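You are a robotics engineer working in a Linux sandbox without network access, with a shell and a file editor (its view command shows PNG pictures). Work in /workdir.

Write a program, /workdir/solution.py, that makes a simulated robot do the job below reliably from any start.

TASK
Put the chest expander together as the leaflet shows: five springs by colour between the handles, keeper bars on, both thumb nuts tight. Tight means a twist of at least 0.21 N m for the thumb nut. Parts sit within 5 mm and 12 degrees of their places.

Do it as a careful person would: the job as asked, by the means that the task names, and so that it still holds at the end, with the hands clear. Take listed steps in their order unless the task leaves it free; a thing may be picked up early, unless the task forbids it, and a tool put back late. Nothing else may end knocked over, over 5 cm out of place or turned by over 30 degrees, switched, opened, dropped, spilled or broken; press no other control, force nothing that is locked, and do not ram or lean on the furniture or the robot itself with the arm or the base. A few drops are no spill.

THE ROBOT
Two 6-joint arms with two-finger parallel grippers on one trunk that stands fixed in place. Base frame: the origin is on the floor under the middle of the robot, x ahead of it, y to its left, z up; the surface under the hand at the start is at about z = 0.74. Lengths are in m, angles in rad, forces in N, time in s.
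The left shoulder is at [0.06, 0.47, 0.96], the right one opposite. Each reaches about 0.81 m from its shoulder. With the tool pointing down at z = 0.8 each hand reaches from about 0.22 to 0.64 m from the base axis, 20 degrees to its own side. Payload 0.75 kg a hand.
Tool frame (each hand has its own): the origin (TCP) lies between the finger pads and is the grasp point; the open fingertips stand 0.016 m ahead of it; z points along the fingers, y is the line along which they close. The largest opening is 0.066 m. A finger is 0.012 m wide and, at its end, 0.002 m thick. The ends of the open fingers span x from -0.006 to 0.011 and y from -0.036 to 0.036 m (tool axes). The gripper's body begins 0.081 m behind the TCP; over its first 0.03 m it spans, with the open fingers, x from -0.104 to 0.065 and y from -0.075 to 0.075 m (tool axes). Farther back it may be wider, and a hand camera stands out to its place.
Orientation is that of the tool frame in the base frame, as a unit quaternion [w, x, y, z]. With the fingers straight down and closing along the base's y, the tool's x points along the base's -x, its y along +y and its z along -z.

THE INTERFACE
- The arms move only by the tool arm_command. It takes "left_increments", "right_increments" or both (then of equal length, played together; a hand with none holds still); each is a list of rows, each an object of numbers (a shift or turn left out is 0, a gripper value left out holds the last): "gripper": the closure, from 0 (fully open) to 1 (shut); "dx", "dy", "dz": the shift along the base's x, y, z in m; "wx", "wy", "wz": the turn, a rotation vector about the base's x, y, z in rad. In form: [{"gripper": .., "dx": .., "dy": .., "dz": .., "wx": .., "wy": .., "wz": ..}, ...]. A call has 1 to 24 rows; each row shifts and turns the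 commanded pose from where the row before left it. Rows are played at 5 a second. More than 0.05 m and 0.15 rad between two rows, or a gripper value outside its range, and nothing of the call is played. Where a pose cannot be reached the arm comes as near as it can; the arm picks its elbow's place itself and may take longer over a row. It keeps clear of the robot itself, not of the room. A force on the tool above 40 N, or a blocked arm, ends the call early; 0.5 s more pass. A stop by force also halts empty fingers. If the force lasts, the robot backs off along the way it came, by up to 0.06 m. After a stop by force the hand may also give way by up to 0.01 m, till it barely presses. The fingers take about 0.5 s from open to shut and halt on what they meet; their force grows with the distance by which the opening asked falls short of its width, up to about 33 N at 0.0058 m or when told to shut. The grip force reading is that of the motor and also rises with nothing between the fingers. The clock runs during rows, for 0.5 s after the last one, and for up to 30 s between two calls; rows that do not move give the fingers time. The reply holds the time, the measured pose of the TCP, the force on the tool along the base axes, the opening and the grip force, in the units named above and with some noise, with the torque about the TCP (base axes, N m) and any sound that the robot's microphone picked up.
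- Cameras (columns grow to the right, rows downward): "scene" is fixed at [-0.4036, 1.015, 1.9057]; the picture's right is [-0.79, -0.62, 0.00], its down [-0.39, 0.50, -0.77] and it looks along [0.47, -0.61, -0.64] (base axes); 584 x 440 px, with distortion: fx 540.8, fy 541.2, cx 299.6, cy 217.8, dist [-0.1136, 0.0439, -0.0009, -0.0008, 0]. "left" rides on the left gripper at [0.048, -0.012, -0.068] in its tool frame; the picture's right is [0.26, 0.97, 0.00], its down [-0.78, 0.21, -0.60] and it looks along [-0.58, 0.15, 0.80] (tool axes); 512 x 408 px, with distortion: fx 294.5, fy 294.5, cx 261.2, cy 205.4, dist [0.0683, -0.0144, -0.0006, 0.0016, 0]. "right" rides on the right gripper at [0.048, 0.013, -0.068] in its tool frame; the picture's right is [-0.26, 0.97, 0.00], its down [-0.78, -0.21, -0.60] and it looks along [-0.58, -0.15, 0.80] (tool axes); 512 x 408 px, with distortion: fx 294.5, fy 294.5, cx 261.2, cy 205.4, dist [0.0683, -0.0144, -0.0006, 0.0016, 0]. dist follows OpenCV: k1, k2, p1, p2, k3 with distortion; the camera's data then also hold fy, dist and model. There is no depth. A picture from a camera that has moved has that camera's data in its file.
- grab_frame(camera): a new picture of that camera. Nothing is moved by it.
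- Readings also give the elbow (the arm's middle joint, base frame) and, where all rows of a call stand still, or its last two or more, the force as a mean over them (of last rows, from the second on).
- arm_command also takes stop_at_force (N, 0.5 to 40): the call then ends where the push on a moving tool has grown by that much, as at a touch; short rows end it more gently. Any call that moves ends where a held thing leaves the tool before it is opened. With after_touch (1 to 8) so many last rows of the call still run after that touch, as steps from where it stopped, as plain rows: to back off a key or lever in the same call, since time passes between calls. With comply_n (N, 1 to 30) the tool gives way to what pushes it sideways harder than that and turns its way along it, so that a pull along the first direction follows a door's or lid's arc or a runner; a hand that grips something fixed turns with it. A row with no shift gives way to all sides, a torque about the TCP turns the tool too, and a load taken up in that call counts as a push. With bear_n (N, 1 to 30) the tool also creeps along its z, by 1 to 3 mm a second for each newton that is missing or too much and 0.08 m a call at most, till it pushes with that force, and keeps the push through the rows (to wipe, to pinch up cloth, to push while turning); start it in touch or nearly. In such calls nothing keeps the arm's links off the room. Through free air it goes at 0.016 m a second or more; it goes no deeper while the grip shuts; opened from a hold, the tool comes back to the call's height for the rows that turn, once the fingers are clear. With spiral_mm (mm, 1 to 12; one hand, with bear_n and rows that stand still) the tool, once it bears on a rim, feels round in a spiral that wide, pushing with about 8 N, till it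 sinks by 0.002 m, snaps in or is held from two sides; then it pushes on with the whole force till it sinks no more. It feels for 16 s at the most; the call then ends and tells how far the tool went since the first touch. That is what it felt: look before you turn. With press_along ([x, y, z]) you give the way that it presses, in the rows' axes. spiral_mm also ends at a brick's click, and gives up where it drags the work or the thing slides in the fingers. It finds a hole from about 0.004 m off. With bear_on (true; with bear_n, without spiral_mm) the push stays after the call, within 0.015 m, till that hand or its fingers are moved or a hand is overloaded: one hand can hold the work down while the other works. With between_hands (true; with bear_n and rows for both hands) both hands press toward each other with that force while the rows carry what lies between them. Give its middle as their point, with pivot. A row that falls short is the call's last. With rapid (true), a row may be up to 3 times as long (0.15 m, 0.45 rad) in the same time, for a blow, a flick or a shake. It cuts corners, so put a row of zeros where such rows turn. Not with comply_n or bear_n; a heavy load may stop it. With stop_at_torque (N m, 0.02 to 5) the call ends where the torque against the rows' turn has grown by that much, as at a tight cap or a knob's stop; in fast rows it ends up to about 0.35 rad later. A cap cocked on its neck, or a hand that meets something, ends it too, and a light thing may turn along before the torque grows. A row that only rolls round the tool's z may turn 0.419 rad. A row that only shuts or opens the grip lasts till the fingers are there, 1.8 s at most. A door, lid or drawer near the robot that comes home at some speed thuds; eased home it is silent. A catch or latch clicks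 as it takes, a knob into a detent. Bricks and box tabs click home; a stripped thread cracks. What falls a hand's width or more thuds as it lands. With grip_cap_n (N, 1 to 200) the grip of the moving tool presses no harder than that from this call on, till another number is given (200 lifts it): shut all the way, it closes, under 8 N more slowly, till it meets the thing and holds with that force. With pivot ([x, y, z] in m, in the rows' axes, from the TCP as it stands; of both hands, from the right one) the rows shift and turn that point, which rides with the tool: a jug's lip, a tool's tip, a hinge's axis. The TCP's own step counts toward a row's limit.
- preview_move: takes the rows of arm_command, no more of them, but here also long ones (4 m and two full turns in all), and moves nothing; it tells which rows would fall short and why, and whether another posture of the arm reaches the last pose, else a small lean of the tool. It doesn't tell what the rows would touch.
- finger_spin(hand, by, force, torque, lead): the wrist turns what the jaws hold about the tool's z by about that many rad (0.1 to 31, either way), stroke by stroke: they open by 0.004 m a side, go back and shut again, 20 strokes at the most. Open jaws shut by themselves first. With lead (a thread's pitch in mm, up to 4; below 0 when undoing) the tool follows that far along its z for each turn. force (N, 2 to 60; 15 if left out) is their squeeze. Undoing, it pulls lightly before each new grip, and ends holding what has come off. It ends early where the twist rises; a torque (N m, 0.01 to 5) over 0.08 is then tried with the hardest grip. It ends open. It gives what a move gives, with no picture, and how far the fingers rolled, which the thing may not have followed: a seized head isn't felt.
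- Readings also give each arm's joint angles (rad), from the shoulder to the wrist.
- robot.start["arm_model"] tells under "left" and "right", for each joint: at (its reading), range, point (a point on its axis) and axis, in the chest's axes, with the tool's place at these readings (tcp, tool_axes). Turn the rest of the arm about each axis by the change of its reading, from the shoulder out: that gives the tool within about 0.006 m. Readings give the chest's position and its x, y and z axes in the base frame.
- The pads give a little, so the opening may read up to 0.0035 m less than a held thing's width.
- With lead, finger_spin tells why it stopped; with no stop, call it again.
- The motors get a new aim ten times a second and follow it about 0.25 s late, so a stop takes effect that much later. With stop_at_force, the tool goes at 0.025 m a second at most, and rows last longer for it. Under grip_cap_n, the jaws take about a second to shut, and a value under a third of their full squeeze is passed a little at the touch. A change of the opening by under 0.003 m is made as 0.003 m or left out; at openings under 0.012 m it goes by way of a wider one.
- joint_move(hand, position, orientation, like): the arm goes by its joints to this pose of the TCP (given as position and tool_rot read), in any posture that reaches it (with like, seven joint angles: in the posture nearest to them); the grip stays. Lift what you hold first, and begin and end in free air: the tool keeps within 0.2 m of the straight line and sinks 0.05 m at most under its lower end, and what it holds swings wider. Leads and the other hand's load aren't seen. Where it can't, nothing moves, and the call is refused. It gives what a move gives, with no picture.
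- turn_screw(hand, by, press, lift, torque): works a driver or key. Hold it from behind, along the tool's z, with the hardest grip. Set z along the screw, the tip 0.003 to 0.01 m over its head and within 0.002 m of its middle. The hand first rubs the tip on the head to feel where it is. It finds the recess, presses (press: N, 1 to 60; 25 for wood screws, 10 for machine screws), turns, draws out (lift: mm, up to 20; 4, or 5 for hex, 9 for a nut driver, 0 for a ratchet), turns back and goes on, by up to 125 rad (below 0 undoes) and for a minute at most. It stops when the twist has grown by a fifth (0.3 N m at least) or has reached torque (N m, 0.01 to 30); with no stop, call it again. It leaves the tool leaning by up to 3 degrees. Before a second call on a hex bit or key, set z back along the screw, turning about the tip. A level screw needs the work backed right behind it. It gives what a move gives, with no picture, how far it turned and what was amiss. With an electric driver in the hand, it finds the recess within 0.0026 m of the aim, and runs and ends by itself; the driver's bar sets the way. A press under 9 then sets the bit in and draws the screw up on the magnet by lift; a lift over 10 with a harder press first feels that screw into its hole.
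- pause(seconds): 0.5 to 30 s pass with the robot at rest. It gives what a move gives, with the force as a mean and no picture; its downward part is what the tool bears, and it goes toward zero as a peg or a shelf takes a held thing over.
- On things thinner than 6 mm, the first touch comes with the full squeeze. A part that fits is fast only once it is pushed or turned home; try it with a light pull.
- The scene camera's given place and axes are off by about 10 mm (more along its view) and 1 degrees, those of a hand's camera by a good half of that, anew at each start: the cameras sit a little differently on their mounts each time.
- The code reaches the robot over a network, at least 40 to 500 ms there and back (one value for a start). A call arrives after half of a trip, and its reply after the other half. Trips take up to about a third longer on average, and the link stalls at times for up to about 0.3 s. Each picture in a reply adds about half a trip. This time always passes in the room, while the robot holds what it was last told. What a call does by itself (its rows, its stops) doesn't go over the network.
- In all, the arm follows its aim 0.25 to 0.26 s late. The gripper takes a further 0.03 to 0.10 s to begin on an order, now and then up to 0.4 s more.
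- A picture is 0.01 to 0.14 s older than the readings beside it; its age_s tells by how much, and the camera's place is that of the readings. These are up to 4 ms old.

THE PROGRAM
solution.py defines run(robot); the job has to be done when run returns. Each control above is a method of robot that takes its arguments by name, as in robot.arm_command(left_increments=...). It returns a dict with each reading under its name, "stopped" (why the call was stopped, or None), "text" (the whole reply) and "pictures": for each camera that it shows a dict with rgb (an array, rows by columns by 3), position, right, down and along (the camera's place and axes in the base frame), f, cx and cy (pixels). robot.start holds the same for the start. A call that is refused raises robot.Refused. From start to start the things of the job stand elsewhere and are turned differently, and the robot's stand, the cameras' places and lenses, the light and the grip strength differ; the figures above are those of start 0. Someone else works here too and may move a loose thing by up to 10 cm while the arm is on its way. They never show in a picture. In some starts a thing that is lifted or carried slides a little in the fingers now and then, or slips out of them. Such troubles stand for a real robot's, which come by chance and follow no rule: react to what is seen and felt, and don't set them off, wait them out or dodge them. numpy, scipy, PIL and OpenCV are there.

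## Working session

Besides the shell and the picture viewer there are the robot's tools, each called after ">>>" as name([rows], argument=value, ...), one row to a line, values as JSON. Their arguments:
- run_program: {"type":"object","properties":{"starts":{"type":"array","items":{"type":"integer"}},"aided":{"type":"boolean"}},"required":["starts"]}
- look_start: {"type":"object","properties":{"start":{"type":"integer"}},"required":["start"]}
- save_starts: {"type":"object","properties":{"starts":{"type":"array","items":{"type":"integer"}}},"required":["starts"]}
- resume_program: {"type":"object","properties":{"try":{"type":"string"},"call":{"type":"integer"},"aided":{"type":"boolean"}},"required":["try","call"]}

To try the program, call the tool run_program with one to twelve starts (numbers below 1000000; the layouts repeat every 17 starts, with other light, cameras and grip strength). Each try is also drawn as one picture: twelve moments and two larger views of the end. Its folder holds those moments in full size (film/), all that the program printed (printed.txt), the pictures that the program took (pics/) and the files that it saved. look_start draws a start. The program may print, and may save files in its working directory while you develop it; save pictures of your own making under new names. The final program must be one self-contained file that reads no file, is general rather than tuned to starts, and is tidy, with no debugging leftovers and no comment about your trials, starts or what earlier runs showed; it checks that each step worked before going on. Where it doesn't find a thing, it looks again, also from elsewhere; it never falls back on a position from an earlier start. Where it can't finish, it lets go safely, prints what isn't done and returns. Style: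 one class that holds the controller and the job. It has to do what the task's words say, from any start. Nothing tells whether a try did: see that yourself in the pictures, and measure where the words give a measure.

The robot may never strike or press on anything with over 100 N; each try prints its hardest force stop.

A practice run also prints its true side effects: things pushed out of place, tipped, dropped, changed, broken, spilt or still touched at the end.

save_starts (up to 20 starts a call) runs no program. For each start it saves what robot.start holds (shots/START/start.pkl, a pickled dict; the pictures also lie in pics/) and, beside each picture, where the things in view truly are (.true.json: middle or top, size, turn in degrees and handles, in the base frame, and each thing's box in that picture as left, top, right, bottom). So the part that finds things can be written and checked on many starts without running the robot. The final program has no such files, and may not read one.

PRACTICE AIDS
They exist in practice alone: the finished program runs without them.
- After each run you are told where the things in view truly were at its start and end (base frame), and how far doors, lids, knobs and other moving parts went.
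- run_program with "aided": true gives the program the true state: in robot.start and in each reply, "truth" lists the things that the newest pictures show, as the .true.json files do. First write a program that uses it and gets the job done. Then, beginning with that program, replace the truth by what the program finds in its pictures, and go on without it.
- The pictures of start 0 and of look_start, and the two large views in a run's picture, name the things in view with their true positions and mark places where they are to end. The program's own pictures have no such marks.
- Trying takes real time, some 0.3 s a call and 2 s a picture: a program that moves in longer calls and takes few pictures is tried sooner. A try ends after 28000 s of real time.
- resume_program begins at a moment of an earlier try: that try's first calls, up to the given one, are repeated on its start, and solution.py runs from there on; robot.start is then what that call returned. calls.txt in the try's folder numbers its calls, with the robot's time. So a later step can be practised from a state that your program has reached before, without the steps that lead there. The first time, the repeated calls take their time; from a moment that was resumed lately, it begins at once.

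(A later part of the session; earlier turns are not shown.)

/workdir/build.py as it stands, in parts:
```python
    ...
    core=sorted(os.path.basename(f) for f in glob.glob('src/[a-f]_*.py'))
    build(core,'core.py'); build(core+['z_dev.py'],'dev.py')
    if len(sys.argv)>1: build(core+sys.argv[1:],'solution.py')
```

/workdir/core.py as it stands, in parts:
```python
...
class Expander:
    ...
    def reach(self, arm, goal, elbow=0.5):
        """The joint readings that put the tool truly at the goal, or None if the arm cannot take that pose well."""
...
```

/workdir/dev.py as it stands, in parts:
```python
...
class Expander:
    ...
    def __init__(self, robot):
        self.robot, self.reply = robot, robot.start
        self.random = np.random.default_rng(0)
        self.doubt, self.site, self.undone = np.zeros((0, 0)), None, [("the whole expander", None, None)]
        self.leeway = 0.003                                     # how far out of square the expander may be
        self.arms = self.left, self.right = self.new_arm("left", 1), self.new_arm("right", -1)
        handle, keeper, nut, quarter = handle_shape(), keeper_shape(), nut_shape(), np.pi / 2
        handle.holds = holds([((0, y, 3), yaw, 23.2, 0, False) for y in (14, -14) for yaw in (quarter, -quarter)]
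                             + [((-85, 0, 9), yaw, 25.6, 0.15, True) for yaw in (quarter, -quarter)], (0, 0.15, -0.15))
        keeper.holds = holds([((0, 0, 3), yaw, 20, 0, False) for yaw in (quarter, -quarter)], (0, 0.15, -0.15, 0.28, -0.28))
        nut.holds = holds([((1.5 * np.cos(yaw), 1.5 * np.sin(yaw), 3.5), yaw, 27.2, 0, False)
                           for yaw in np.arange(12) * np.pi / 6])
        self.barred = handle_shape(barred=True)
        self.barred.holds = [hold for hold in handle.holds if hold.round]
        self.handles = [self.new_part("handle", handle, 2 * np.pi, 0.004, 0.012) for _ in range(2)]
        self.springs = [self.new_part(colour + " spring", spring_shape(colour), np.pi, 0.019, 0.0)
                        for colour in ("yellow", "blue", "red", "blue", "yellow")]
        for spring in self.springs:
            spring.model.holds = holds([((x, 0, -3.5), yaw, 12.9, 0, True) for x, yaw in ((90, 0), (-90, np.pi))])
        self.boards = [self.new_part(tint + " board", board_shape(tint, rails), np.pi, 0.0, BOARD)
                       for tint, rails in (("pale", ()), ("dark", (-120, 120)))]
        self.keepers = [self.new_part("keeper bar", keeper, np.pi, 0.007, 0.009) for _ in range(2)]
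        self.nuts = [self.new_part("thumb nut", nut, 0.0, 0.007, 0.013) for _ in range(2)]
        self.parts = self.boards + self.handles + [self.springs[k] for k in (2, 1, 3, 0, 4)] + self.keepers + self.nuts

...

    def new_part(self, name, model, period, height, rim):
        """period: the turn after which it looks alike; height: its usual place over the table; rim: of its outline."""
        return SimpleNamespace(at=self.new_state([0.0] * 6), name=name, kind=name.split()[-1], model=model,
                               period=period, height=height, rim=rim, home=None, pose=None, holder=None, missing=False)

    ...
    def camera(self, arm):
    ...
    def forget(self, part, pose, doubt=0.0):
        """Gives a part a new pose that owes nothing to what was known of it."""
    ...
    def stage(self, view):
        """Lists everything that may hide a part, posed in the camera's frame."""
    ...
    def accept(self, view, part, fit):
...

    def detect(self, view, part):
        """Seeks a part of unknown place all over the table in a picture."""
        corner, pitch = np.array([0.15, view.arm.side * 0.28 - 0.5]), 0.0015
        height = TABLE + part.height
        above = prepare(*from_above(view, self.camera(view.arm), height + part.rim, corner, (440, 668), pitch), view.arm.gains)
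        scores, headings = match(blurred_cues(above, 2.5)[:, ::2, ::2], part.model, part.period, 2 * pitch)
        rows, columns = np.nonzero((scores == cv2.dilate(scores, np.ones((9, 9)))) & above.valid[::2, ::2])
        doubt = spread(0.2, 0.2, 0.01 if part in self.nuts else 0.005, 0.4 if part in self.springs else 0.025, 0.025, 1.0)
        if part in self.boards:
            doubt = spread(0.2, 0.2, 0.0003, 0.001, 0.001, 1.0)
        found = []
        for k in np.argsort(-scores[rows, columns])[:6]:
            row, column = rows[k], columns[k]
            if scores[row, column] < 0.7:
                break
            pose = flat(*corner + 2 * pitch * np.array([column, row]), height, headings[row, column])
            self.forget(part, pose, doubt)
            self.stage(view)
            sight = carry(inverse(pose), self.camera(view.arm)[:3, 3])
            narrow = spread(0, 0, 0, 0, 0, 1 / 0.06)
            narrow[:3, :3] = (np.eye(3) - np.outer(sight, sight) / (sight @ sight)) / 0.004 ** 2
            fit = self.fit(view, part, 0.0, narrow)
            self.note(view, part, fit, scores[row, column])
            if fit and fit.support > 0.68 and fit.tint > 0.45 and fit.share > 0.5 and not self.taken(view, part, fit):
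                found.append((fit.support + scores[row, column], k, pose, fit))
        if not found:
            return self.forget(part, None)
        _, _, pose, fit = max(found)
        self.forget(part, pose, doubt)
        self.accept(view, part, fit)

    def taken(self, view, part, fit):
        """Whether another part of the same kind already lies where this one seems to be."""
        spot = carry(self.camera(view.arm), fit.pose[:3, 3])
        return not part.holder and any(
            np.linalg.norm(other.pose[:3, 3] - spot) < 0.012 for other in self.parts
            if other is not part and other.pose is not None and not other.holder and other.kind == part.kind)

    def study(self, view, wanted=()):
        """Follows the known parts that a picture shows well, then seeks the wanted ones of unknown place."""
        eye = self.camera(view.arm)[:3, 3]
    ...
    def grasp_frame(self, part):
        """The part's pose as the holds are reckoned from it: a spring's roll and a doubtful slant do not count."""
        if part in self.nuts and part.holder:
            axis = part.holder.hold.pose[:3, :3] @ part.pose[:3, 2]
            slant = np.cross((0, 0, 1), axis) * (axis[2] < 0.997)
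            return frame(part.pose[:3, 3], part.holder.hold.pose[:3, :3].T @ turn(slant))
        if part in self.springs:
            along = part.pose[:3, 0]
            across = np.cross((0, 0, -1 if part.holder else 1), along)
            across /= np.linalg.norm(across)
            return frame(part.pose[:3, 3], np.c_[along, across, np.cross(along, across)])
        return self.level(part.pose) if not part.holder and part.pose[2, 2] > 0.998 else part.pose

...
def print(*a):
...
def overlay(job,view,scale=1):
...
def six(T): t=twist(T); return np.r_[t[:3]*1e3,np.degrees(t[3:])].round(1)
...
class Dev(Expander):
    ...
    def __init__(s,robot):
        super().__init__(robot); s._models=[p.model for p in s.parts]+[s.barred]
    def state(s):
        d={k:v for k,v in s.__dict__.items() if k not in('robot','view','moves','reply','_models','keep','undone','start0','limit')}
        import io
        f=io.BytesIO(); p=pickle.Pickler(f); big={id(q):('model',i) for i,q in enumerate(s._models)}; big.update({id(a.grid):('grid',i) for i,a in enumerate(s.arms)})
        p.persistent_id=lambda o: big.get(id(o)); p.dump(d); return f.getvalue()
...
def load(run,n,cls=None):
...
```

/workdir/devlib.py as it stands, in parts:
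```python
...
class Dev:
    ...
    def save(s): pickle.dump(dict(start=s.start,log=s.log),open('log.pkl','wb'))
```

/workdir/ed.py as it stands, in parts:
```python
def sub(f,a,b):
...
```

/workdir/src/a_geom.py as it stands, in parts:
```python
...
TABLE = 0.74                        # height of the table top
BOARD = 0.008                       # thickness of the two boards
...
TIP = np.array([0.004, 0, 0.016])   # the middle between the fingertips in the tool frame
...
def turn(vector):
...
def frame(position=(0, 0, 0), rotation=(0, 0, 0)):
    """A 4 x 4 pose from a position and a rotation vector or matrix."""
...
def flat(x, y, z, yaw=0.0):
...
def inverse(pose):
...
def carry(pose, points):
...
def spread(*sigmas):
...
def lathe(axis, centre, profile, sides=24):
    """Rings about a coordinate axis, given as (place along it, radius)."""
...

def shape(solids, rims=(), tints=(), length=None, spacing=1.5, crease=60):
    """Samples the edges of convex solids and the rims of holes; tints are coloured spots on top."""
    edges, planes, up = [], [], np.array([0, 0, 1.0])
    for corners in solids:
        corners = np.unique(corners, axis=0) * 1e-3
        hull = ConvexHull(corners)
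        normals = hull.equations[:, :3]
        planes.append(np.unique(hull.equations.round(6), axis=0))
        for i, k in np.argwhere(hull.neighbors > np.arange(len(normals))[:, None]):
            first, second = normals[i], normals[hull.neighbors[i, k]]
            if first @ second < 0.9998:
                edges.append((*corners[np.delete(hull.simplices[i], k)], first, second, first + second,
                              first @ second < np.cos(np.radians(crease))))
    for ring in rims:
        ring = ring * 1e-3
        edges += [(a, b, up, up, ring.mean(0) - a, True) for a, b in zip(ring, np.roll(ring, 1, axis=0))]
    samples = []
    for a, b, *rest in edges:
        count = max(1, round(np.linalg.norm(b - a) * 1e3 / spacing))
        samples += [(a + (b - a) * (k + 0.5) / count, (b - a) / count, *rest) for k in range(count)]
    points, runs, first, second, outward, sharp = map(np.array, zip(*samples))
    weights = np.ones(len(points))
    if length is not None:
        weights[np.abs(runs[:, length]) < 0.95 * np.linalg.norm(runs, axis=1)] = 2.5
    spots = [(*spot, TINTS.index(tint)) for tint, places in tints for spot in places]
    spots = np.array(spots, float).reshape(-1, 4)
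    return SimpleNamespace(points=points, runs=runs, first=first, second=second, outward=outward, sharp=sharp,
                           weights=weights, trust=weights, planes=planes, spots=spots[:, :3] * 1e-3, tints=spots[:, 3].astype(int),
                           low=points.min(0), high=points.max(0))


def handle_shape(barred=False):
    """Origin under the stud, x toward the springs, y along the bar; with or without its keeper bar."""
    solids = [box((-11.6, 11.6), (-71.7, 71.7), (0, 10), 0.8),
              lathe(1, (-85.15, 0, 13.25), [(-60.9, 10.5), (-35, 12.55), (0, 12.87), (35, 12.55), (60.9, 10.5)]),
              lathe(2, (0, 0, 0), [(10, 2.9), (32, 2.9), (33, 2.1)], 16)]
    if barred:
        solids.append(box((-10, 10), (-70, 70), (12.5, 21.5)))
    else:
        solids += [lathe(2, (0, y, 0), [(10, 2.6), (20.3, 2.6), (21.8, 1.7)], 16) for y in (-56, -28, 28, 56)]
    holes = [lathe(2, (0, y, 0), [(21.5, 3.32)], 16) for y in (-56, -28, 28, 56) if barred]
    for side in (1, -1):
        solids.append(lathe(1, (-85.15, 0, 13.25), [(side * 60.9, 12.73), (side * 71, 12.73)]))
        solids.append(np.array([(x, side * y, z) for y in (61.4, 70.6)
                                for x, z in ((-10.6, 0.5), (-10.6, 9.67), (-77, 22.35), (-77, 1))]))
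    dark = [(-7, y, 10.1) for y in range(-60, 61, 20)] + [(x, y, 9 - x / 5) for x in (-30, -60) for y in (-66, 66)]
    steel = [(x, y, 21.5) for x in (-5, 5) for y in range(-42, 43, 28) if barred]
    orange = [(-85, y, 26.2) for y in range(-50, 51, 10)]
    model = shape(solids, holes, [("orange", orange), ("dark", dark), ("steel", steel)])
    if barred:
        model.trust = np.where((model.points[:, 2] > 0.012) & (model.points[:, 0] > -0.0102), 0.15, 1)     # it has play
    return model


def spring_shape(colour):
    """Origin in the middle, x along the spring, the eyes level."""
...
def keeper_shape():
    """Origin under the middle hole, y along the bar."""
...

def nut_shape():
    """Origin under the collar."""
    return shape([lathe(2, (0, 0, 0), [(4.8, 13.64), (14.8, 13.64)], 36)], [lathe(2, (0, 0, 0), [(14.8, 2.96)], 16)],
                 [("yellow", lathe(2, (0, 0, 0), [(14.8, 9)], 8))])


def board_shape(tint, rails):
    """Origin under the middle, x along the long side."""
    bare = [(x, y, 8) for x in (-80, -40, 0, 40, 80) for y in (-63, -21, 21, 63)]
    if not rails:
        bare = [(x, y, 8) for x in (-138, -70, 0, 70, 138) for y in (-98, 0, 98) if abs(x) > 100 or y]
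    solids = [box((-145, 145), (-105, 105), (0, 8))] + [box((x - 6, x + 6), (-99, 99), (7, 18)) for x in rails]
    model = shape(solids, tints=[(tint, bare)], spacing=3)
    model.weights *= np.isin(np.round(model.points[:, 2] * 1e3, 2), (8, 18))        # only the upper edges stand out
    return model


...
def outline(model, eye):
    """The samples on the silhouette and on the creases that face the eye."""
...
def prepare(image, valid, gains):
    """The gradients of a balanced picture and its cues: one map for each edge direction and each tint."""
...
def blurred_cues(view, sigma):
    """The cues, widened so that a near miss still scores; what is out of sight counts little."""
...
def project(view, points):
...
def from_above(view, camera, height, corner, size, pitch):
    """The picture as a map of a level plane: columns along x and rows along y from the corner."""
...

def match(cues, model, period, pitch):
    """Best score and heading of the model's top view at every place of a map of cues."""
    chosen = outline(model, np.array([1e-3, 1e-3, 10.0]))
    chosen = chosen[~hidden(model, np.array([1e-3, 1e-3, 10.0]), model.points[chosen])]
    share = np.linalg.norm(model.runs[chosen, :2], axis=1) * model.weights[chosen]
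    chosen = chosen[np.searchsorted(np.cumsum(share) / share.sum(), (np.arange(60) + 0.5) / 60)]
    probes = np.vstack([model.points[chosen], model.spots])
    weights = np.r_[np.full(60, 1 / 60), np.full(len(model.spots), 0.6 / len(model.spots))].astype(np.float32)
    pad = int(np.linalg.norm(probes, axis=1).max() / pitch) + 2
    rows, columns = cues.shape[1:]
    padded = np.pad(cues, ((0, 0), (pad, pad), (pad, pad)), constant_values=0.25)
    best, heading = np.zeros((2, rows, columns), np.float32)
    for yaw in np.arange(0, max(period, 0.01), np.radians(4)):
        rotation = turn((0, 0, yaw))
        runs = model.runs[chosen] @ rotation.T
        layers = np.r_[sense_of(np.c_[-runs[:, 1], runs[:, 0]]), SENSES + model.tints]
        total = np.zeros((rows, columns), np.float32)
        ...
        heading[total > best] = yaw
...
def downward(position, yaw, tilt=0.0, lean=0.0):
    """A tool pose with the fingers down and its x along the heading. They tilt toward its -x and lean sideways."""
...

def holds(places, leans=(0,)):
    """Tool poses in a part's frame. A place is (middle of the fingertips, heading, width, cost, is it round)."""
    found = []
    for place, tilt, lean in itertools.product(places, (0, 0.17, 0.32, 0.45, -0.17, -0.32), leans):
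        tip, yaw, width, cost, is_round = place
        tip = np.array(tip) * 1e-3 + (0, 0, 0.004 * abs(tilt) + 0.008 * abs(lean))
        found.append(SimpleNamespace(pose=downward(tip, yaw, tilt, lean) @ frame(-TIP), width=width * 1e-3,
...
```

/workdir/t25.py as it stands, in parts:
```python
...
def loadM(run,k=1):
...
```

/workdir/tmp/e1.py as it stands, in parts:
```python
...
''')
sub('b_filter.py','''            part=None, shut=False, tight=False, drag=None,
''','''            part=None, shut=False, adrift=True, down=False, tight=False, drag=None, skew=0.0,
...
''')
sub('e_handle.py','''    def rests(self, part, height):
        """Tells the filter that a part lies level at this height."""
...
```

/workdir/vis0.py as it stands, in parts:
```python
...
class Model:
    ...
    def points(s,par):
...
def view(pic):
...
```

View /workdir/tmp/m.png

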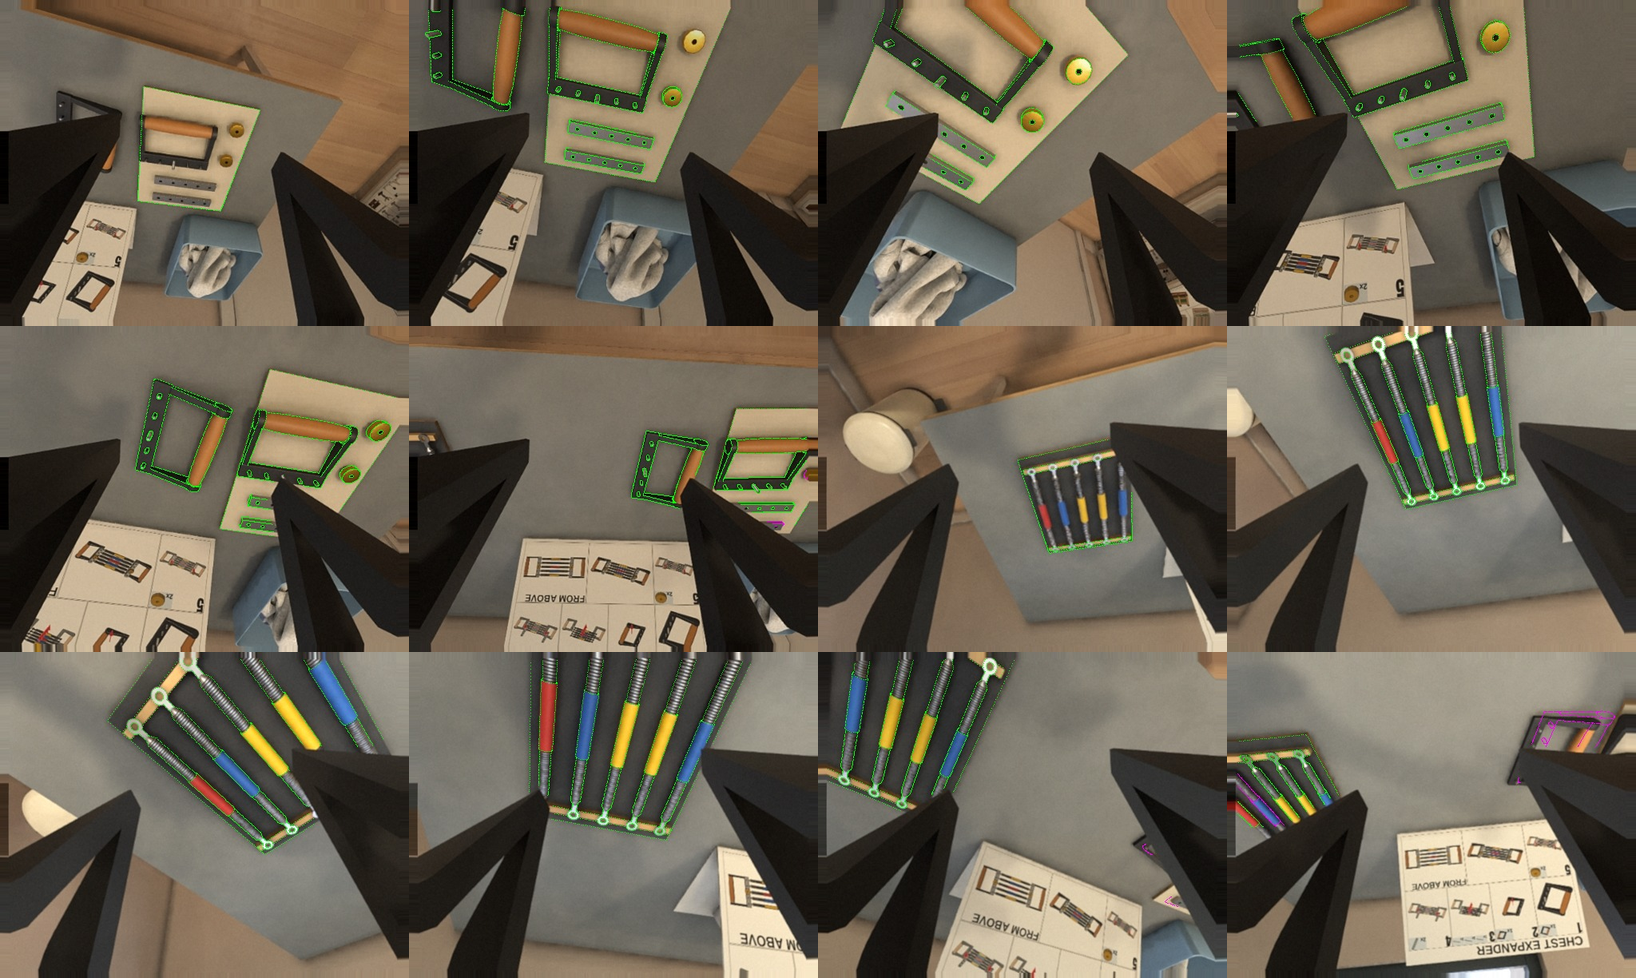

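```bash
cd /workdir; export OMP_NUM_THREADS=1; for r in 022_start6 024_start23 022_start11 024_start28 024_start19 022_start2; do echo == $r; grep -n -E "keeper|Trouble" runs/$r/log.txt | grep -v -E "hover|over |lowered|down " | head -14 | cut -c1-150; done; cat t11.py
```

```text
== 022_start6
51:Next: fetching the left keeper bar
55:146 gripped keeper bar 19.8 [ 0.5  0.3  0.5 -0.5  0.  -0.3]
57:153 held keeper bar 19.2 [ -1.1  -4.3   3.3 -17.2  -2.2   0.1]
58:155 laid keeper bar [-0.2  0.3  2.2  0.1  0.2  0.2] [-7.7, -1.3, 3.0]
60:161 lies keeper bar [-0.8  0.3  0.   0.   0.   0.6]
63:Next: fetching the right keeper bar
67:174 gripped keeper bar 18.9 [-0.9  0.   0.1 -0.1 -0.2 -0.1]
69:181 held keeper bar 18.9 [ 1.2 -0.2 -0.1 -0.9 -0.2  0.1]
70:183 laid keeper bar [ 0.1 -0.8  2.8 -0.2 -0.1 -0.1] [-4.2, 4.2, 2.6]
72:189 lies keeper bar [ 0.3  0.3  0.1  0.  -0.  -0.1]
75:Next: fetching the right keeper bar
78:Trouble: it is not where it was
82:Next: fetching the right keeper bar
85:Trouble: the fingers do not get to it
== 024_start23
51:Next: fetching the left keeper bar
55:147 gripped keeper bar 19.8 [-0.8 -0.4  1.6 -0.8 -0.3  0.2]
57:154 held keeper bar 19.2 [  1.2  -4.2   1.8 -15.5  -3.    0.6]
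58:165 laid keeper bar [ 0.   0.1  1.2 -0.1  0.1 -0. ] [-0.1, -0.9, -0.6]
60:171 lies keeper bar [ 1.1 -0.8 -0.7 -0.1 -3.8  0.6]
63:Next: fetching the right keeper bar
67:186 gripped keeper bar 18.9 [-0.4  0.8 -1.6 -0.4 -0.1  0. ]
69:Trouble: stopped in row 3 (left hand): the held thing left the tool; the commanded pose is now the measured one
74:Next: fetching the right keeper bar
78:Trouble: the fingers do not get to it
82:Next: fetching the right keeper bar
86:226 gripped keeper bar 18.9 [ 0.4 -0.6 -0.2 -0.2 -0.2 -0.2]
88:232 held keeper bar 18.9 [ 0.5 -0.2  0.   0.4  0.1  0.1]
89:234 laid keeper bar [ 0.   0.3  2.4 -0.   0.2 -0. ] [-7.3, 9.1, 2.5]
== 022_start11
41:Trouble: it has been moved
79:Next: fetching the left keeper bar
83:220 gripped keeper bar 19.4 [-0.4 -0.4  0.3  0.5 -0.2  0.1]
85:227 held keeper bar 19.1 [ 0.5  4.2 -0.5 15.7  0.3 -0.1]
86:229 laid keeper bar [-0.8 -0.6  2.6  0.3  0.6 -0. ] [-9.4, -1.4, 3.0]
88:235 lies keeper bar [-1.3 -0.8 -0.  -0.   0.   0.3]
91:Next: fetching the right keeper bar
95:247 gripped keeper bar 19.1 [-0.3  1.3 -1.2 -0.4  0.4  0.1]
97:254 held keeper bar 19.1 [ 0.4 -0.1  1.7 -0.4 -0.6  0.1]
98:258 laid keeper bar [-0.8  1.   3.6  0.5  0.2 -0.1] [-2.8, 2.1, -0.8]
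100:264 lies keeper bar [-1.2  1.5  0.   0.   0.  -0.8]
103:Next: fetching the right keeper bar
106:276 gripped keeper bar 19.1 [ 0.2  0.2  0.9  0.2  0.2 -0.4]
108:283 held keeper bar 19.1 [ 0.1  0.  -0.9  0.3 -0.1  0.1]
== 024_start28
447:Next: fetching the left keeper bar
451:1077 gripped keeper bar 0.0 [ 0.4 -1.  -3.   0.4 -0.1 -0.1]
452:Trouble: the fingers missed it
455:Next: fetching the left keeper bar
458:Trouble: the left hand cannot reach [0.72 0.41 0.79]
462:Next: fetching the left keeper bar
463:Trouble: a keeper bar is out of reach
466:Next: fetching the left keeper bar
467:Trouble: a keeper bar is out of reach
470:Next: fetching the left keeper bar
471:Trouble: a keeper bar is out of reach
475:Next: fetching the left keeper bar
476:Trouble: a keeper bar is out of reach
479:Next: fetching the left keeper bar
== 024_start19
51:Next: fetching the left keeper bar
54:142 gripped keeper bar 19.5 [ 0.  -0.3 -0.1 -0.1 -0.1  0.1]
56:148 held keeper bar 19.2 [ 0.6 -2.3  0.4 -8.8 -0.4  0. ]
57:150 laid keeper bar [-0.1  0.   1.9  0.1 -0.1  0.1] [-4.2, -1.5, 4.4]
59:156 lies keeper bar [-0.2  0.6 -0.   0.  -0.  -0. ]
62:Next: fetching the right keeper bar
66:167 gripped keeper bar 19.0 [ 0.2 -0.1  1.8 -0.3  0.3 -0.3]
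68:175 held keeper bar 19.0 [-0.7  0.  -2.  -0.1 -0.6  0.1]
69:178 laid keeper bar [ 0.8 -1.3  2.9 -0.4 -0.1  0. ] [6.2, -8.9, -6.1]
71:184 lies keeper bar [ 0.3 -0.6 -0.   0.  -0.   0.2]
74:Next: fetching the right keeper bar
77:198 gripped keeper bar 19.0 [ 0.4 -0.  -0.6  0.3  0.1 -0.1]
79:205 held keeper bar 19.0 [-0.1  0.1  0.3  0.2 -0.1  0.2]
80:207 laid keeper bar [ 0.3  0.8  3.   0.1 -0.1 -0.2] [-3.3, 0.2, 3.6]
== 022_start2
51:Next: fetching the left keeper bar
54:153 gripped keeper bar 19.4 [-1.3  1.5 -0.9 -0.5  0.6 -0. ]
56:159 held keeper bar 19.4 [  1.2  -2.6   3.  -12.3  -2.5   0.2]
57:163 laid keeper bar [ 0.1  0.6  3.4 -0.1  0.1  0.1] [4.2, 0.0, -3.4]
59:169 lies keeper bar [-0.9  1.2 -0.   0.  -0.   1.1]
62:Next: fetching the right keeper bar
66:181 gripped keeper bar 19.1 [ 0.6 -0.   0.  -0.8  0.1 -0. ]
68:189 held keeper bar 19.1 [-0.3  0.2  0.2  0.7 -0.3 -0. ]
69:191 laid keeper bar [-0.  -0.5  3.3 -0.3 -0.2 -0.3] [-1.3, 1.9, 3.1]
71:197 lies keeper bar [ 2.2 -1.  -0.1  0.1 -2.3  0.6]
74:Next: fetching the right keeper bar
77:208 gripped keeper bar 19.1 [-0.1  0.3  0.1  0.2 -0.1 -0.1]
79:215 held keeper bar 19.1 [-0.1  0.4  0.2  2.1 -0.5 -0. ]
80:218 laid keeper bar [-0.2 -0.2  2.1 -0.3  0.2 -0.1] [-7.1, 0.0, 0.1]
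import pickle,numpy as np,sys
from dev import *
run=sys.argv[1]; a,b=map(int,sys.argv[2:4])
d=pickle.load(open(run+'/M_end.pkl','rb')); s=Dev(SimpleNamespace(start=d['start'])); s.restore(d['state'])
m=pickle.load(open(run+'/moves.pkl','rb'))
import builtins
def pos(arm,q):
    arm.joints=q; T=s.tool(arm); return np.r_[T[:3,3]*1e3,np.degrees(yaw_of(T))].round(0).astype(int)
for r in m:
    if 'call' in r and a<=r['call']<=b:
        o=[]
        for arm in s.arms:
            e=r[arm.name]; o+= [pos(arm,e['q']),np.rint((e['aim']-e['q'])*1e3).astype(int),np.rint(e['F']).astype(int)]
        builtins.print(r['call'],r['control'][:3],'S' if r['stopped'] else ' ',*o)
builtins.print([mm(a.bias) for a in s.arms],[mm(a.band) for a in s.arms])
```

```bash
cd /workdir; export OMP_NUM_THREADS=1; sed -n 445,453p runs/024_start28/log.txt | cut -c1-150; python3 t11.py runs/024_start28 1062 1078 | cut -c1-75; python3 t11.py runs/022_start11 208 221 | cut -c1-75; grep -B3 -A3 "fingers do not get" runs/024_start23/log.txt | cut -c1-150;  python3 t11.py runs/024_start23 200 214 | cut -c1-75
```

```text
MARK 1066 1066 t 999.5
STEP t 1000 wall 932
Next: fetching the left keeper bar
1066 stopover keeper bar left [588. 548. 740.  -0.  -0. -90.] 0 0.28
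   L1070 l ok *ke99/0/1 ke78/0/1
   L1073 l ok *ke97/0/1 ke84/0/1
1077 gripped keeper bar 0.0 [ 0.4 -1.  -3.   0.4 -0.1 -0.1]
Trouble: the fingers missed it
MARK 1078 1078 t 1018.8
1062 arm   [473 183 860  86] [ -3 -16  -8   7  -4  -5] [0 0 0] [ 480 -114  
1063 arm   [473 183 860  86] [ -3 -16  -8   7  -4  -5] [0 0 0] [ 480 -113  
1064 arm   [473 183 860  86] [ -3 -16  -8   7  -4  -5] [0 0 0] [ 480 -112  
1065 pau   [473 183 860  86] [ -3 -16  -8   7  -4  -5] [ 0  0 -1] [ 480 -11
1067 arm   [ 605  314  852 -169] [-121  325 -639 -233  197 1422] [-13   3  
1068 arm   [704 410 846 -87] [ -4 -12 -16  -3  -2   8] [-22   3   0] [ 481 
1069 pau   [704 410 846 -87] [ -4 -12 -16  -3  -2   8] [-20   2   0] [ 481 
1071 arm   [705 411 791 -87] [  7  -9 -12  -3   0   9] [-2  1  3] [ 481 -11
1072 pau   [705 409 791 -87] [  5  -9 -12  -3   2   9] [-1  1  3] [ 481 -11
1074 arm   [704 408 790 -87] [  3 -10 -13  -2   2   6] [1 0 4] [ 481 -111  
1075 arm   [705 408 773 -87] [ -5  -7 -27   0   2   4] [-19   3   3] [ 482 
1076 arm   [705 409 770 -86] [  2 -20 -10  -5   1   7] [10  0  0] [ 482 -11
1077 arm   [705 409 773 -86] [  2 -15 -12  -5  -3   7] [-1  0  2] [ 482 -11
1078 arm   [705 409 772 -86] [  2 -16 -12  -5  -3   7] [-8  1  1] [ 482 -11
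[array([  0.8,  -6.3, -11.6,  -1.1,   1.3,  -4.6]), array([ 1. , -3.7, -7.3
209 arm   [ 600  317  847 -169] [-103  311 -621 -237  192 1425] [-13   2   
210 arm   [699 405 845 -87] [  2 -15  -8  -8   4   6] [-21   2   0] [ 464 -
211 pau   [700 406 845 -87] [  2 -15  -7  -7   4   5] [-22   2   0] [ 464 -
213 arm   [698 407 788 -87] [  6 -15   6 -10  -4   7] [2 0 3] [ 464 -110  8
214 pau   [698 407 788 -87] [  6 -15   5 -10  -1   7] [1 0 4] [ 464 -110  8
216 arm   [698 407 786 -87] [  6 -15  -1 -10   4   7] [2 0 3] [ 464 -110  8
217 arm   [699 408 769 -87] [ 11 -14  -2 -11   1   8] [3 0 2] [ 464 -110  8
218 arm   [698 406 768 -87] [  4 -28  14  -1 -10  -1] [ 1 -2  1] [ 464 -110
219 arm   [698 407 765 -87] [  6 -28   7 -12  -1   7] [14 -1  1] [ 465 -110
220 arm   [698 408 765 -87] [  6 -28   7  -7  -1   7] [3 0 1] [ 465 -110  8
221 arm   [696 408 793 -87] [  6 -51  -8   0   2  -2] [ 6  0 -7] [ 464 -110
[array([ 10.4, -25.2,  33.8, -13.2, -42.5,   1.5]), array([ -3.7, -19.7,  5
197 stopover keeper bar left [404.  32. 740.   0.   0.   0.] 0 0
   L200 l ok *ke98/0/1
   L203 l ok *ke96/0/1
Trouble: the fingers do not get to it
MARK 210 210 t 323.7
STEP t 324 wall 261
   L215 l ok be100/0/0 ke91/0/1 *ke99/n/0 th88/0/1
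--
   L1063 r ok *ha91/0/2 *th77/0/2
   L1067 r ok *ha82/0/3 *th83/1/2
1074 take thumb nut 6.3 [ 0.4  4.7 23.2] [453.4 -86.5 739.2  -0.2  -0.1  91.4] t 1550 wall 2520
Trouble: the fingers do not get to it
MARK 1074 1074 t 1550.0
STEP t 1550 wall 2520
Next: running down the right thumb nut
201 arm   [645 379 789  90] [  0  -5 -13   3   6  -4] [ 4 -1  3] [ 364 -451
202 pau   [645 379 789  90] [  0  -5 -13   3   8  -4] [ 4 -1  3] [ 364 -451
204 arm   [642 380 783  90] [  0 -14 -15   3   3  -4] [-12   2   1] [ 364 -
205 arm   [648 379 794  90] [  0 -17  -6   0  -9  -1] [-21   3   1] [ 364 -
206 arm   [644 379 782  90] [  0 -25  -7   0   0  -4] [ 7 -1 -2] [ 364 -451
207 arm   [645 380 770  90] [  1  -4 -12   1   2   3] [3 0 4] [ 364 -451 10
208 arm   [644 379 769  90] [  0 -20  -4   3  -8   2] [-3  1  0] [ 364 -451
209 arm   [645 379 769  90] [  0 -20  -2   1  -6   0] [-8  1  1] [ 364 -451
210 arm   [645 379 772  90] [  0 -20  -1   0  -9  -7] [-13   3   2] [ 364 -
211 arm   [644 379 838  90] [  0 -39 -21   1   6  -1] [ 2  0 -5] [ 364 -451
212 arm   [644 379 839  90] [  0 -37 -21  -2   5  -1] [-3  0 -5] [ 364 -451
213 arm   [595 398 960 160] [ -6 -32 -11   2   4   3] [22 -3  3] [ 364 -451
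214 pau   [595 398 961 160] [ -6 -30 -11   2   4   3] [20 -3  2] [ 364 -451
[array([ -4.2, -27.2,   2.2,   5.7,  -5.8,  -2.5]), array([ -1.8, -12.8, -1
```

```bash
cd /workdir; export OMP_NUM_THREADS=1; cat > t27.py <<'E'
from t25 import *
s=loadM('runs/024_start26',-1); a=s.left
builtins.print(a.limits.T, a.points, a.offsets)
for r in (0.3,0.34,0.38,0.42,0.46,0.5,0.54):
    out=[]
    for yaw in np.radians([180,150,120,90,60,30,15]):
        ok=[]
        for t in (-0.6,0.1,0.78):
            q=[s.reach(a,downward((0.06+r,0.47,0.755+h),yaw,t)@frame(-TIP),elbow=0.42) for h in (0,0.08)]
            ok.append('x' if any(x is None for x in q) else '.')
        out.append(''.join(ok))
    builtins.print(r,out)
for t in (-0.6,0.1,0.78):
    builtins.print(t,[s.reach(a,downward((0.06+0.42,0.47,0.755),yaw,t)@frame(-TIP),elbow=0.42) for yaw in (np.pi,np.pi/2)])
E
python3 t27.py
```

```text
[[-3.05433 -1.81514  0.03491 -3.05433 -1.8326  -3.05433]
 [ 3.05433  1.22173  3.10669  3.05433  2.19911  3.05433]] [[0.059612   0.470124   0.912     ]
 [0.059612   0.470124   0.9601    ]
 [0.17757904 0.30257116 1.1871    ]
 [0.29274448 0.1390172  1.1901    ]
 [0.3502772  0.0572402  1.1917    ]
 [0.3487764  0.0592396  1.087     ]] [ 0.01609039  0.00907152 -0.00263233 -0.06823148  0.00444401 -0.00760095]
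0.3 ['..x', '..x', '...', '...', '...', 'x..', 'x.x']
0.34 ['..x', '..x', '...', '...', '...', 'x..', 'x.x']
0.38 ['..x', '..x', '...', '...', '...', 'x..', 'x..']
0.42 ['..x', '..x', '...', '...', '...', 'x..', 'x..']
0.46 ['..x', '..x', '...', '...', '...', '..x', 'x.x']
0.5 ['x.x', 'x.x', '...', '...', '..x', '..x', 'x.x']
0.54 ['x.x', 'x.x', 'x..', '...', '..x', '..x', 'x.x']
-0.6 [array([-0.01290486,  0.96992214,  1.11311638,  0.06972101,  1.64854565,  0.00919365]), array([ 0.27894823,  0.68118824,  1.7269568 , -0.61048453,  1.03441149, -0.82319978])]
0.1 [array([-0.0119554 ,  0.50588388,  1.89729036,  0.06744653,  0.62841208,  0.01112318]), array([-0.05366958,  0.54561851,  1.81797204,  0.20920417,  0.77591548, -1.70270286])]
0.78 [None, array([-0.35457436,  0.74296278,  1.68757304,  0.87187357,  1.16495813, -2.40903326])]
```

```bash
cd /workdir; export OMP_NUM_THREADS=1; cat > e.py <<'E'
import sys,re; sys.path.insert(0,'/workdir')
from ed import sub
# ---- models
sub('a_geom.py','''def shape(solids, rims=(), tints=(), length=None, spacing=1.5, crease=60):
    """Samples the edges of convex solids and the rims of holes; tints are coloured spots on top."""
    edges, planes, up = [], [], np.array([0, 0, 1.0])''','''def shape(solids, rims=(), tints=(), length=None, spacing=1.5, crease=60, period=np.pi):
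    """Samples the edges of convex solids and the rims of holes. Tints are coloured spots on top;
    the period is the turn after which the thing looks alike, 0 for a round one."""
    edges, planes = [], []''')
sub('a_geom.py','''        ring = ring * 1e-3
''','''        ring, up = ring * 1e-3, np.cross(ring[1] - ring[0], ring[2] - ring[1])
''')
sub('a_geom.py','''                           weights=weights, trust=weights, planes=planes, spots=spots[:, :3] * 1e-3, tints=spots[:, 3].astype(int),
                           low=points.min(0), high=points.max(0))''','''                           weights=weights, trust=weights, planes=planes, period=period, low=points.min(0),
                           high=points.max(0), spots=spots[:, :3] * 1e-3, tints=spots[:, 3].astype(int))''')
sub('a_geom.py','''("steel", steel)])
    if barred''','''("steel", steel)], period=2 * np.pi)
    if barred''')
s=open('src/a_geom.py').read()
a=s.index('def nut_shape():'); b=s.index('def board_shape(')
s=s[:a]+'''def nut_shape(angle):
    """A nut that rests with its top tipped so far toward x. Origin on the ground under the middle of its disc."""
    def rings(profile, sides):
        return lathe(2, (0, 0, -10), profile, sides) @ turn((0, angle, 0)).T

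    solids = [rings([(3.5, 7.5), (5, 13.64), (14.8, 13.64)], 36), rings([(0, 7.5), (3.5, 7.5)], 24)]
    middle = np.array([0, 0, -np.vstack(solids)[:, 2].min()])
    holes = [rings([(14.8, 2.96)], 16) + middle, rings([(0, 2.96)], 16)[::-1] + middle]
    face = rings([(14.8, 9) if angle < 1 else (4.2, 10.6) if angle > 2 else (10, 13.64)], 8)
    model = shape([solid + middle for solid in solids], holes, [("yellow", face[face[:, 2] > 0.1] + middle)],
                  period=2 * np.pi * (np.sin(angle) > 0.1))
    model.angle, model.middle = angle, middle[2]
    return model


'''+s[b:]
open('src/a_geom.py','w').write(s)
sub('a_geom.py','def match(cues, model, period, pitch):','def match(cues, model, pitch):')
sub('a_geom.py','max(period, 0.01)','max(model.period, 0.01)')
sub('a_geom.py','''def holds(places, leans=(0,)):''','''def holds(places, leans=(0,), tilts=(0, 0.17, 0.32, 0.45, -0.17, -0.32)):''')
sub('a_geom.py','''itertools.product(places, (0, 0.17, 0.32, 0.45, -0.17, -0.32), leans)''','''itertools.product(places, tilts, leans)''')
sub('a_geom.py','0.008 * abs(lean)','0.002 * abs(lean)')
# ---- filter
sub('b_filter.py','''        handle, keeper, nut, quarter = handle_shape(), keeper_shape(), nut_shape(), np.pi / 2''','''        handle, keeper, quarter = handle_shape(), keeper_shape(), np.pi / 2''')
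sub('b_filter.py','''(0, 0.15, -0.15, 0.28, -0.28))
        nut.holds = holds([((1.5 * np.cos(yaw), 1.5 * np.sin(yaw), 3.5), yaw, 27.2, 0, False)
                           for yaw in np.arange(12) * np.pi / 6])
''','''
                             (0, 0.15, -0.15, 0.28, -0.28, 0.36, -0.36))
        self.attitudes = [nut_shape(angle) for angle in (0, 0.7, quarter, np.pi)]
        for nut in self.attitudes:
            height = max(nut.middle - 6.5, 2.5)
            nut.holds = holds([((1.5 * np.cos(yaw), 1.5 * np.sin(yaw), height), yaw, 27.2, 0, False)
                               for yaw in np.arange(0, 6, np.pi if nut.period else np.pi / 6)])
            nut.slanted, = holds([((-2, 0, max(nut.middle - 6, 1.8)), np.pi, 27.2, 0, False)], tilts=[-0.6])
''')
sub('b_filter.py','self.new_part("handle", handle, 2 * np.pi, 0.004, 0.012)','self.new_part("handle", handle, 0.004, 0.012)')
sub('b_filter.py','spring_shape(colour), np.pi, 0.019, 0.0)','spring_shape(colour), 0.019, 0.0)')
sub('b_filter.py','board_shape(tint, rails), np.pi, 0.0, BOARD)','board_shape(tint, rails), 0.0, BOARD)')
sub('b_filter.py','keeper, np.pi, 0.007, 0.009)','keeper, 0.007, 0.009)')
sub('b_filter.py','"thumb nut", nut, 0.0, 0.007, 0.013)','"thumb nut", self.attitudes[0], 0.007, 0.013)')
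sub('b_filter.py','''    def new_part(self, name, model, period, height, rim):
        """period: the turn after which it looks alike; height: its usual place over the table; rim: of its outline."""''','''    def new_part(self, name, model, height, rim):
        """height: its usual place over the table; rim: that of its outline over its own origin."""''')
sub('b_filter.py','period=period, height=height','height=height')
sub('b_filter.py','self.leeway = 0.003 ','self.leeway = 0.0025')
s=open('src/b_filter.py').read()
a=s.index('    def detect(self'); b=s.index('    def taken(')
s=s[:a]+'''    def detect(self, view, part):
        """Seeks a part of unknown place all over the table in a picture."""
        corner, pitch = np.array([0.15, view.arm.side * 0.28 - 0.5]), 0.0015
        height = TABLE + part.height
        above = prepare(*from_above(view, self.camera(view.arm), height + part.rim, corner, (440, 668), pitch), view.arm.gains)
        pattern = self.attitudes[0] if part in self.nuts else part.model
        scores, headings = match(blurred_cues(above, 2.5)[:, ::2, ::2], pattern, 2 * pitch)
        rows, columns = np.nonzero((scores == cv2.dilate(scores, np.ones((9, 9)))) & above.valid[::2, ::2] & (scores > 0.7))
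        guesses = []
        for row, column in sorted(zip(rows, columns), key=lambda cell: -scores[cell])[:6]:
            pose = flat(*corner + 2 * pitch * np.array([column, row]), height, headings[row, column])
            guesses += [(*guess, scores[row, column]) for guess in self.ways_up(part, pose)]
        doubt = spread(0.2, 0.2, 0.01 if part in self.nuts else 0.005, 0.4 if part in self.springs else 0.025, 0.025, 1.0)
        if part in self.boards:
            doubt = spread(0.2, 0.2, 0.0003, 0.001, 0.001, 1.0)
        self.identify(view, part, guesses, doubt)

    def ways_up(self, part, pose):
        """The models and poses that a part at this place may have: once the work has begun, a nut may have tumbled."""
        if part not in self.nuts or self.site is None:
            return [(part.model, pose)]
        return [(model, pose @ flat(0, 0, 0, yaw)) for model in self.attitudes
                for yaw in np.arange(0, max(model.period, 0.1), np.pi / 4)]

    def identify(self, view, part, guesses, doubt):
        """Gives a part the best of some guesses (model, pose, head start), or no place if none fits the picture."""
        found, model = [], part.model
        for part.model, pose, lead in guesses:
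            self.forget(part, pose, doubt)
            self.stage(view)
            sight = carry(inverse(pose), self.camera(view.arm)[:3, 3])
            narrow = spread(0, 0, 0, 0, 0, 1 / 0.06)
            narrow[:3, :3] = (np.eye(3) - np.outer(sight, sight) / (sight @ sight)) / 0.004 ** 2
            fit = self.fit(view, part, 0.0, narrow)
            self.note(view, part, fit, lead)
            if fit and fit.support > 0.68 and fit.tint > 0.45 and fit.share > 0.5 and not self.taken(view, part, fit):
                found.append((fit.support + lead + 0.03 * (part.model is model), part.model, pose, fit))
        _, part.model, pose, fit = max(found, key=lambda option: option[0], default=(0, model, None, None))
        self.forget(part, pose, doubt)
        if fit:
            self.accept(view, part, fit)

'''+s[b:]
open('src/b_filter.py','w').write(s)
for f in ('e_handle.py',):
    s=open('src/'+f).read(); open('src/'+f,'w').write(s.replace('part.period','part.model.period'))
sub('e_handle.py','if part in self.nuts and part.holder:','if part.holder and not part.model.period:')
sub('z_dev.py','+[s.barred]','+[s.barred]+s.attitudes[1:]')
sub('z_dev.py',"'start0','limit')","'start0','limit','attitudes')")
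E
python3 e.py; grep -n "period" src/*.py | grep -v "model.period" ; python3 build.py; cat > t28.py <<'E'
import sys,glob,re
from dev import *
import dev
from PIL import Image
run=sys.argv[1]; ims=[]
for n in map(int,sys.argv[2:]):
    s,v=load(run,n); eye=s.camera(v.arm)[:3,3]
    nut=min([p for p in s.nuts if p.pose is not None and not p.holder],key=lambda p:np.linalg.norm(p.pose[:3,3]-eye))
    best={}
    def note(view,part,fit,lead):
        if fit: best[round(part.model.angle,1)]=max(best.get(round(part.model.angle,1),(0,0)),(round(float(fit.support),2),round(float(fit.tint),2)))
    s.note=note; t=time.time(); at=nut.pose
    s.forget(nut,None); s.detect(v,nut)
    builtins.print(n,best,nut.model.angle,nut.pose is not None and six(nut.pose),'d',round(np.linalg.norm(at[:3,3]-eye),3),round(time.time()-t,1))
    T=inverse(s.camera(v.arm))@(at if nut.pose is None else nut.pose); u=project(v,carry(T,(0,0,0.008))); r=int(0.025*v.lens[0,0]/T[2,3]); k=max(1,int(400/(2*r)))
    for im in (cv2.resize(np.clip(v.image,0,255).astype(np.uint8),None,fx=k,fy=k,interpolation=cv2.INTER_CUBIC),overlay(s,v,k)):
        ims.append(Image.fromarray(im).crop([int((u[0]-r)*k),int((u[1]-r)*k),int((u[0]+r)*k),int((u[1]+r)*k)]).resize((380,380)))
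n=len(ims)//2; M=Image.new('RGB',(380*n,760))
for i,im in enumerate(ims): M.paste(im,(380*(i//2),380*(i%2)))
M.save('tmp/m.png')
E
python3 t28.py runs/024_start26 976 988 993 996; grep -n -E "L7[27-9]" runs/022_start9/log.txt | head -20;  grep -n -E "L99|L100" runs/021_start0/log.txt | head
```

```text
src/a_geom.py:73:def wrap(angle, period=2 * np.pi):
src/a_geom.py:74:    return (angle + period / 2) % period - period / 2
src/a_geom.py:97:def shape(solids, rims=(), tints=(), length=None, spacing=1.5, crease=60, period=np.pi):
src/a_geom.py:99:    the period is the turn after which the thing looks alike, 0 for a round one."""
src/a_geom.py:125:                           weights=weights, trust=weights, planes=planes, period=period, low=points.min(0),
src/a_geom.py:146:    model = shape(solids, holes, [("orange", orange), ("dark", dark), ("steel", steel)], period=2 * np.pi)
src/a_geom.py:186:                  period=2 * np.pi * (np.sin(angle) > 0.1))
src/b_filter.py:16:                               for yaw in np.arange(0, 6, np.pi if nut.period else np.pi / 6)])
976 {0: (0.92, 0.94), 0.7: (0.65, 0.91), 1.6: (0.43, 0.91), 3.1: (0.53, 0.94)} 0 [ 451.9 -623.5  742.7    1.1   -0.3    0.9] d 0.109 2.1
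988 {0: (0.84, 0.94), 0.7: (0.74, 0.93), 1.6: (0.53, 0.91), 3.1: (0.9, 0.92)} 3.141592653589793 [ 458.5 -584.8  742.1    0.1   -0.2   -0.7] d 0.224 0.8
993 {0: (0.83, 0.97), 0.7: (0.68, 0.95), 1.6: (0.46, 0.93), 3.1: (0.73, 0.95)} 0 [ 460.  -583.7  736.7   -0.8   -1.2   -1.3] d 0.169 1.3
996 {0: (0.78, 0.93), 0.7: (0.63, 0.95), 1.6: (0.44, 0.92), 3.1: (0.69, 0.92)} 0 [ 460.3 -583.9  736.4   -0.7   -0.9   -1. ] d 0.112 2.1
315:   L721 r ok ha94/0 *ha70/0 *th67/0
317:   L727 l FAIL *ha79/0 *th--
341:   L771 r ok ha94/0 *ha72/0 *th77/0
343:   L777 l FAIL *ha75/0 *th--
347:   L782 l FAIL be99/0 ha86/0 *th--
348:   L784 l FAIL be99/0 ha87/0 *th--
349:   L787 l FAIL be100/0 ha74/0 *th--
350:   L790 l FAIL be100/0 *th--
351:   L793 l FAIL be100/0 *th--
352:   L796 l FAIL be99/0 ha89/0 *th--
353:   L799 l FAIL *th--
87:   L994 r FAIL da94/0 ha85/0 *th--
88:   L996 r ok da94/0 ha85/0 *th74/n
91:   L1000 r ok ha90/0 *th75/0
92:   L1003 r ok ha84/0 *th71/0
```

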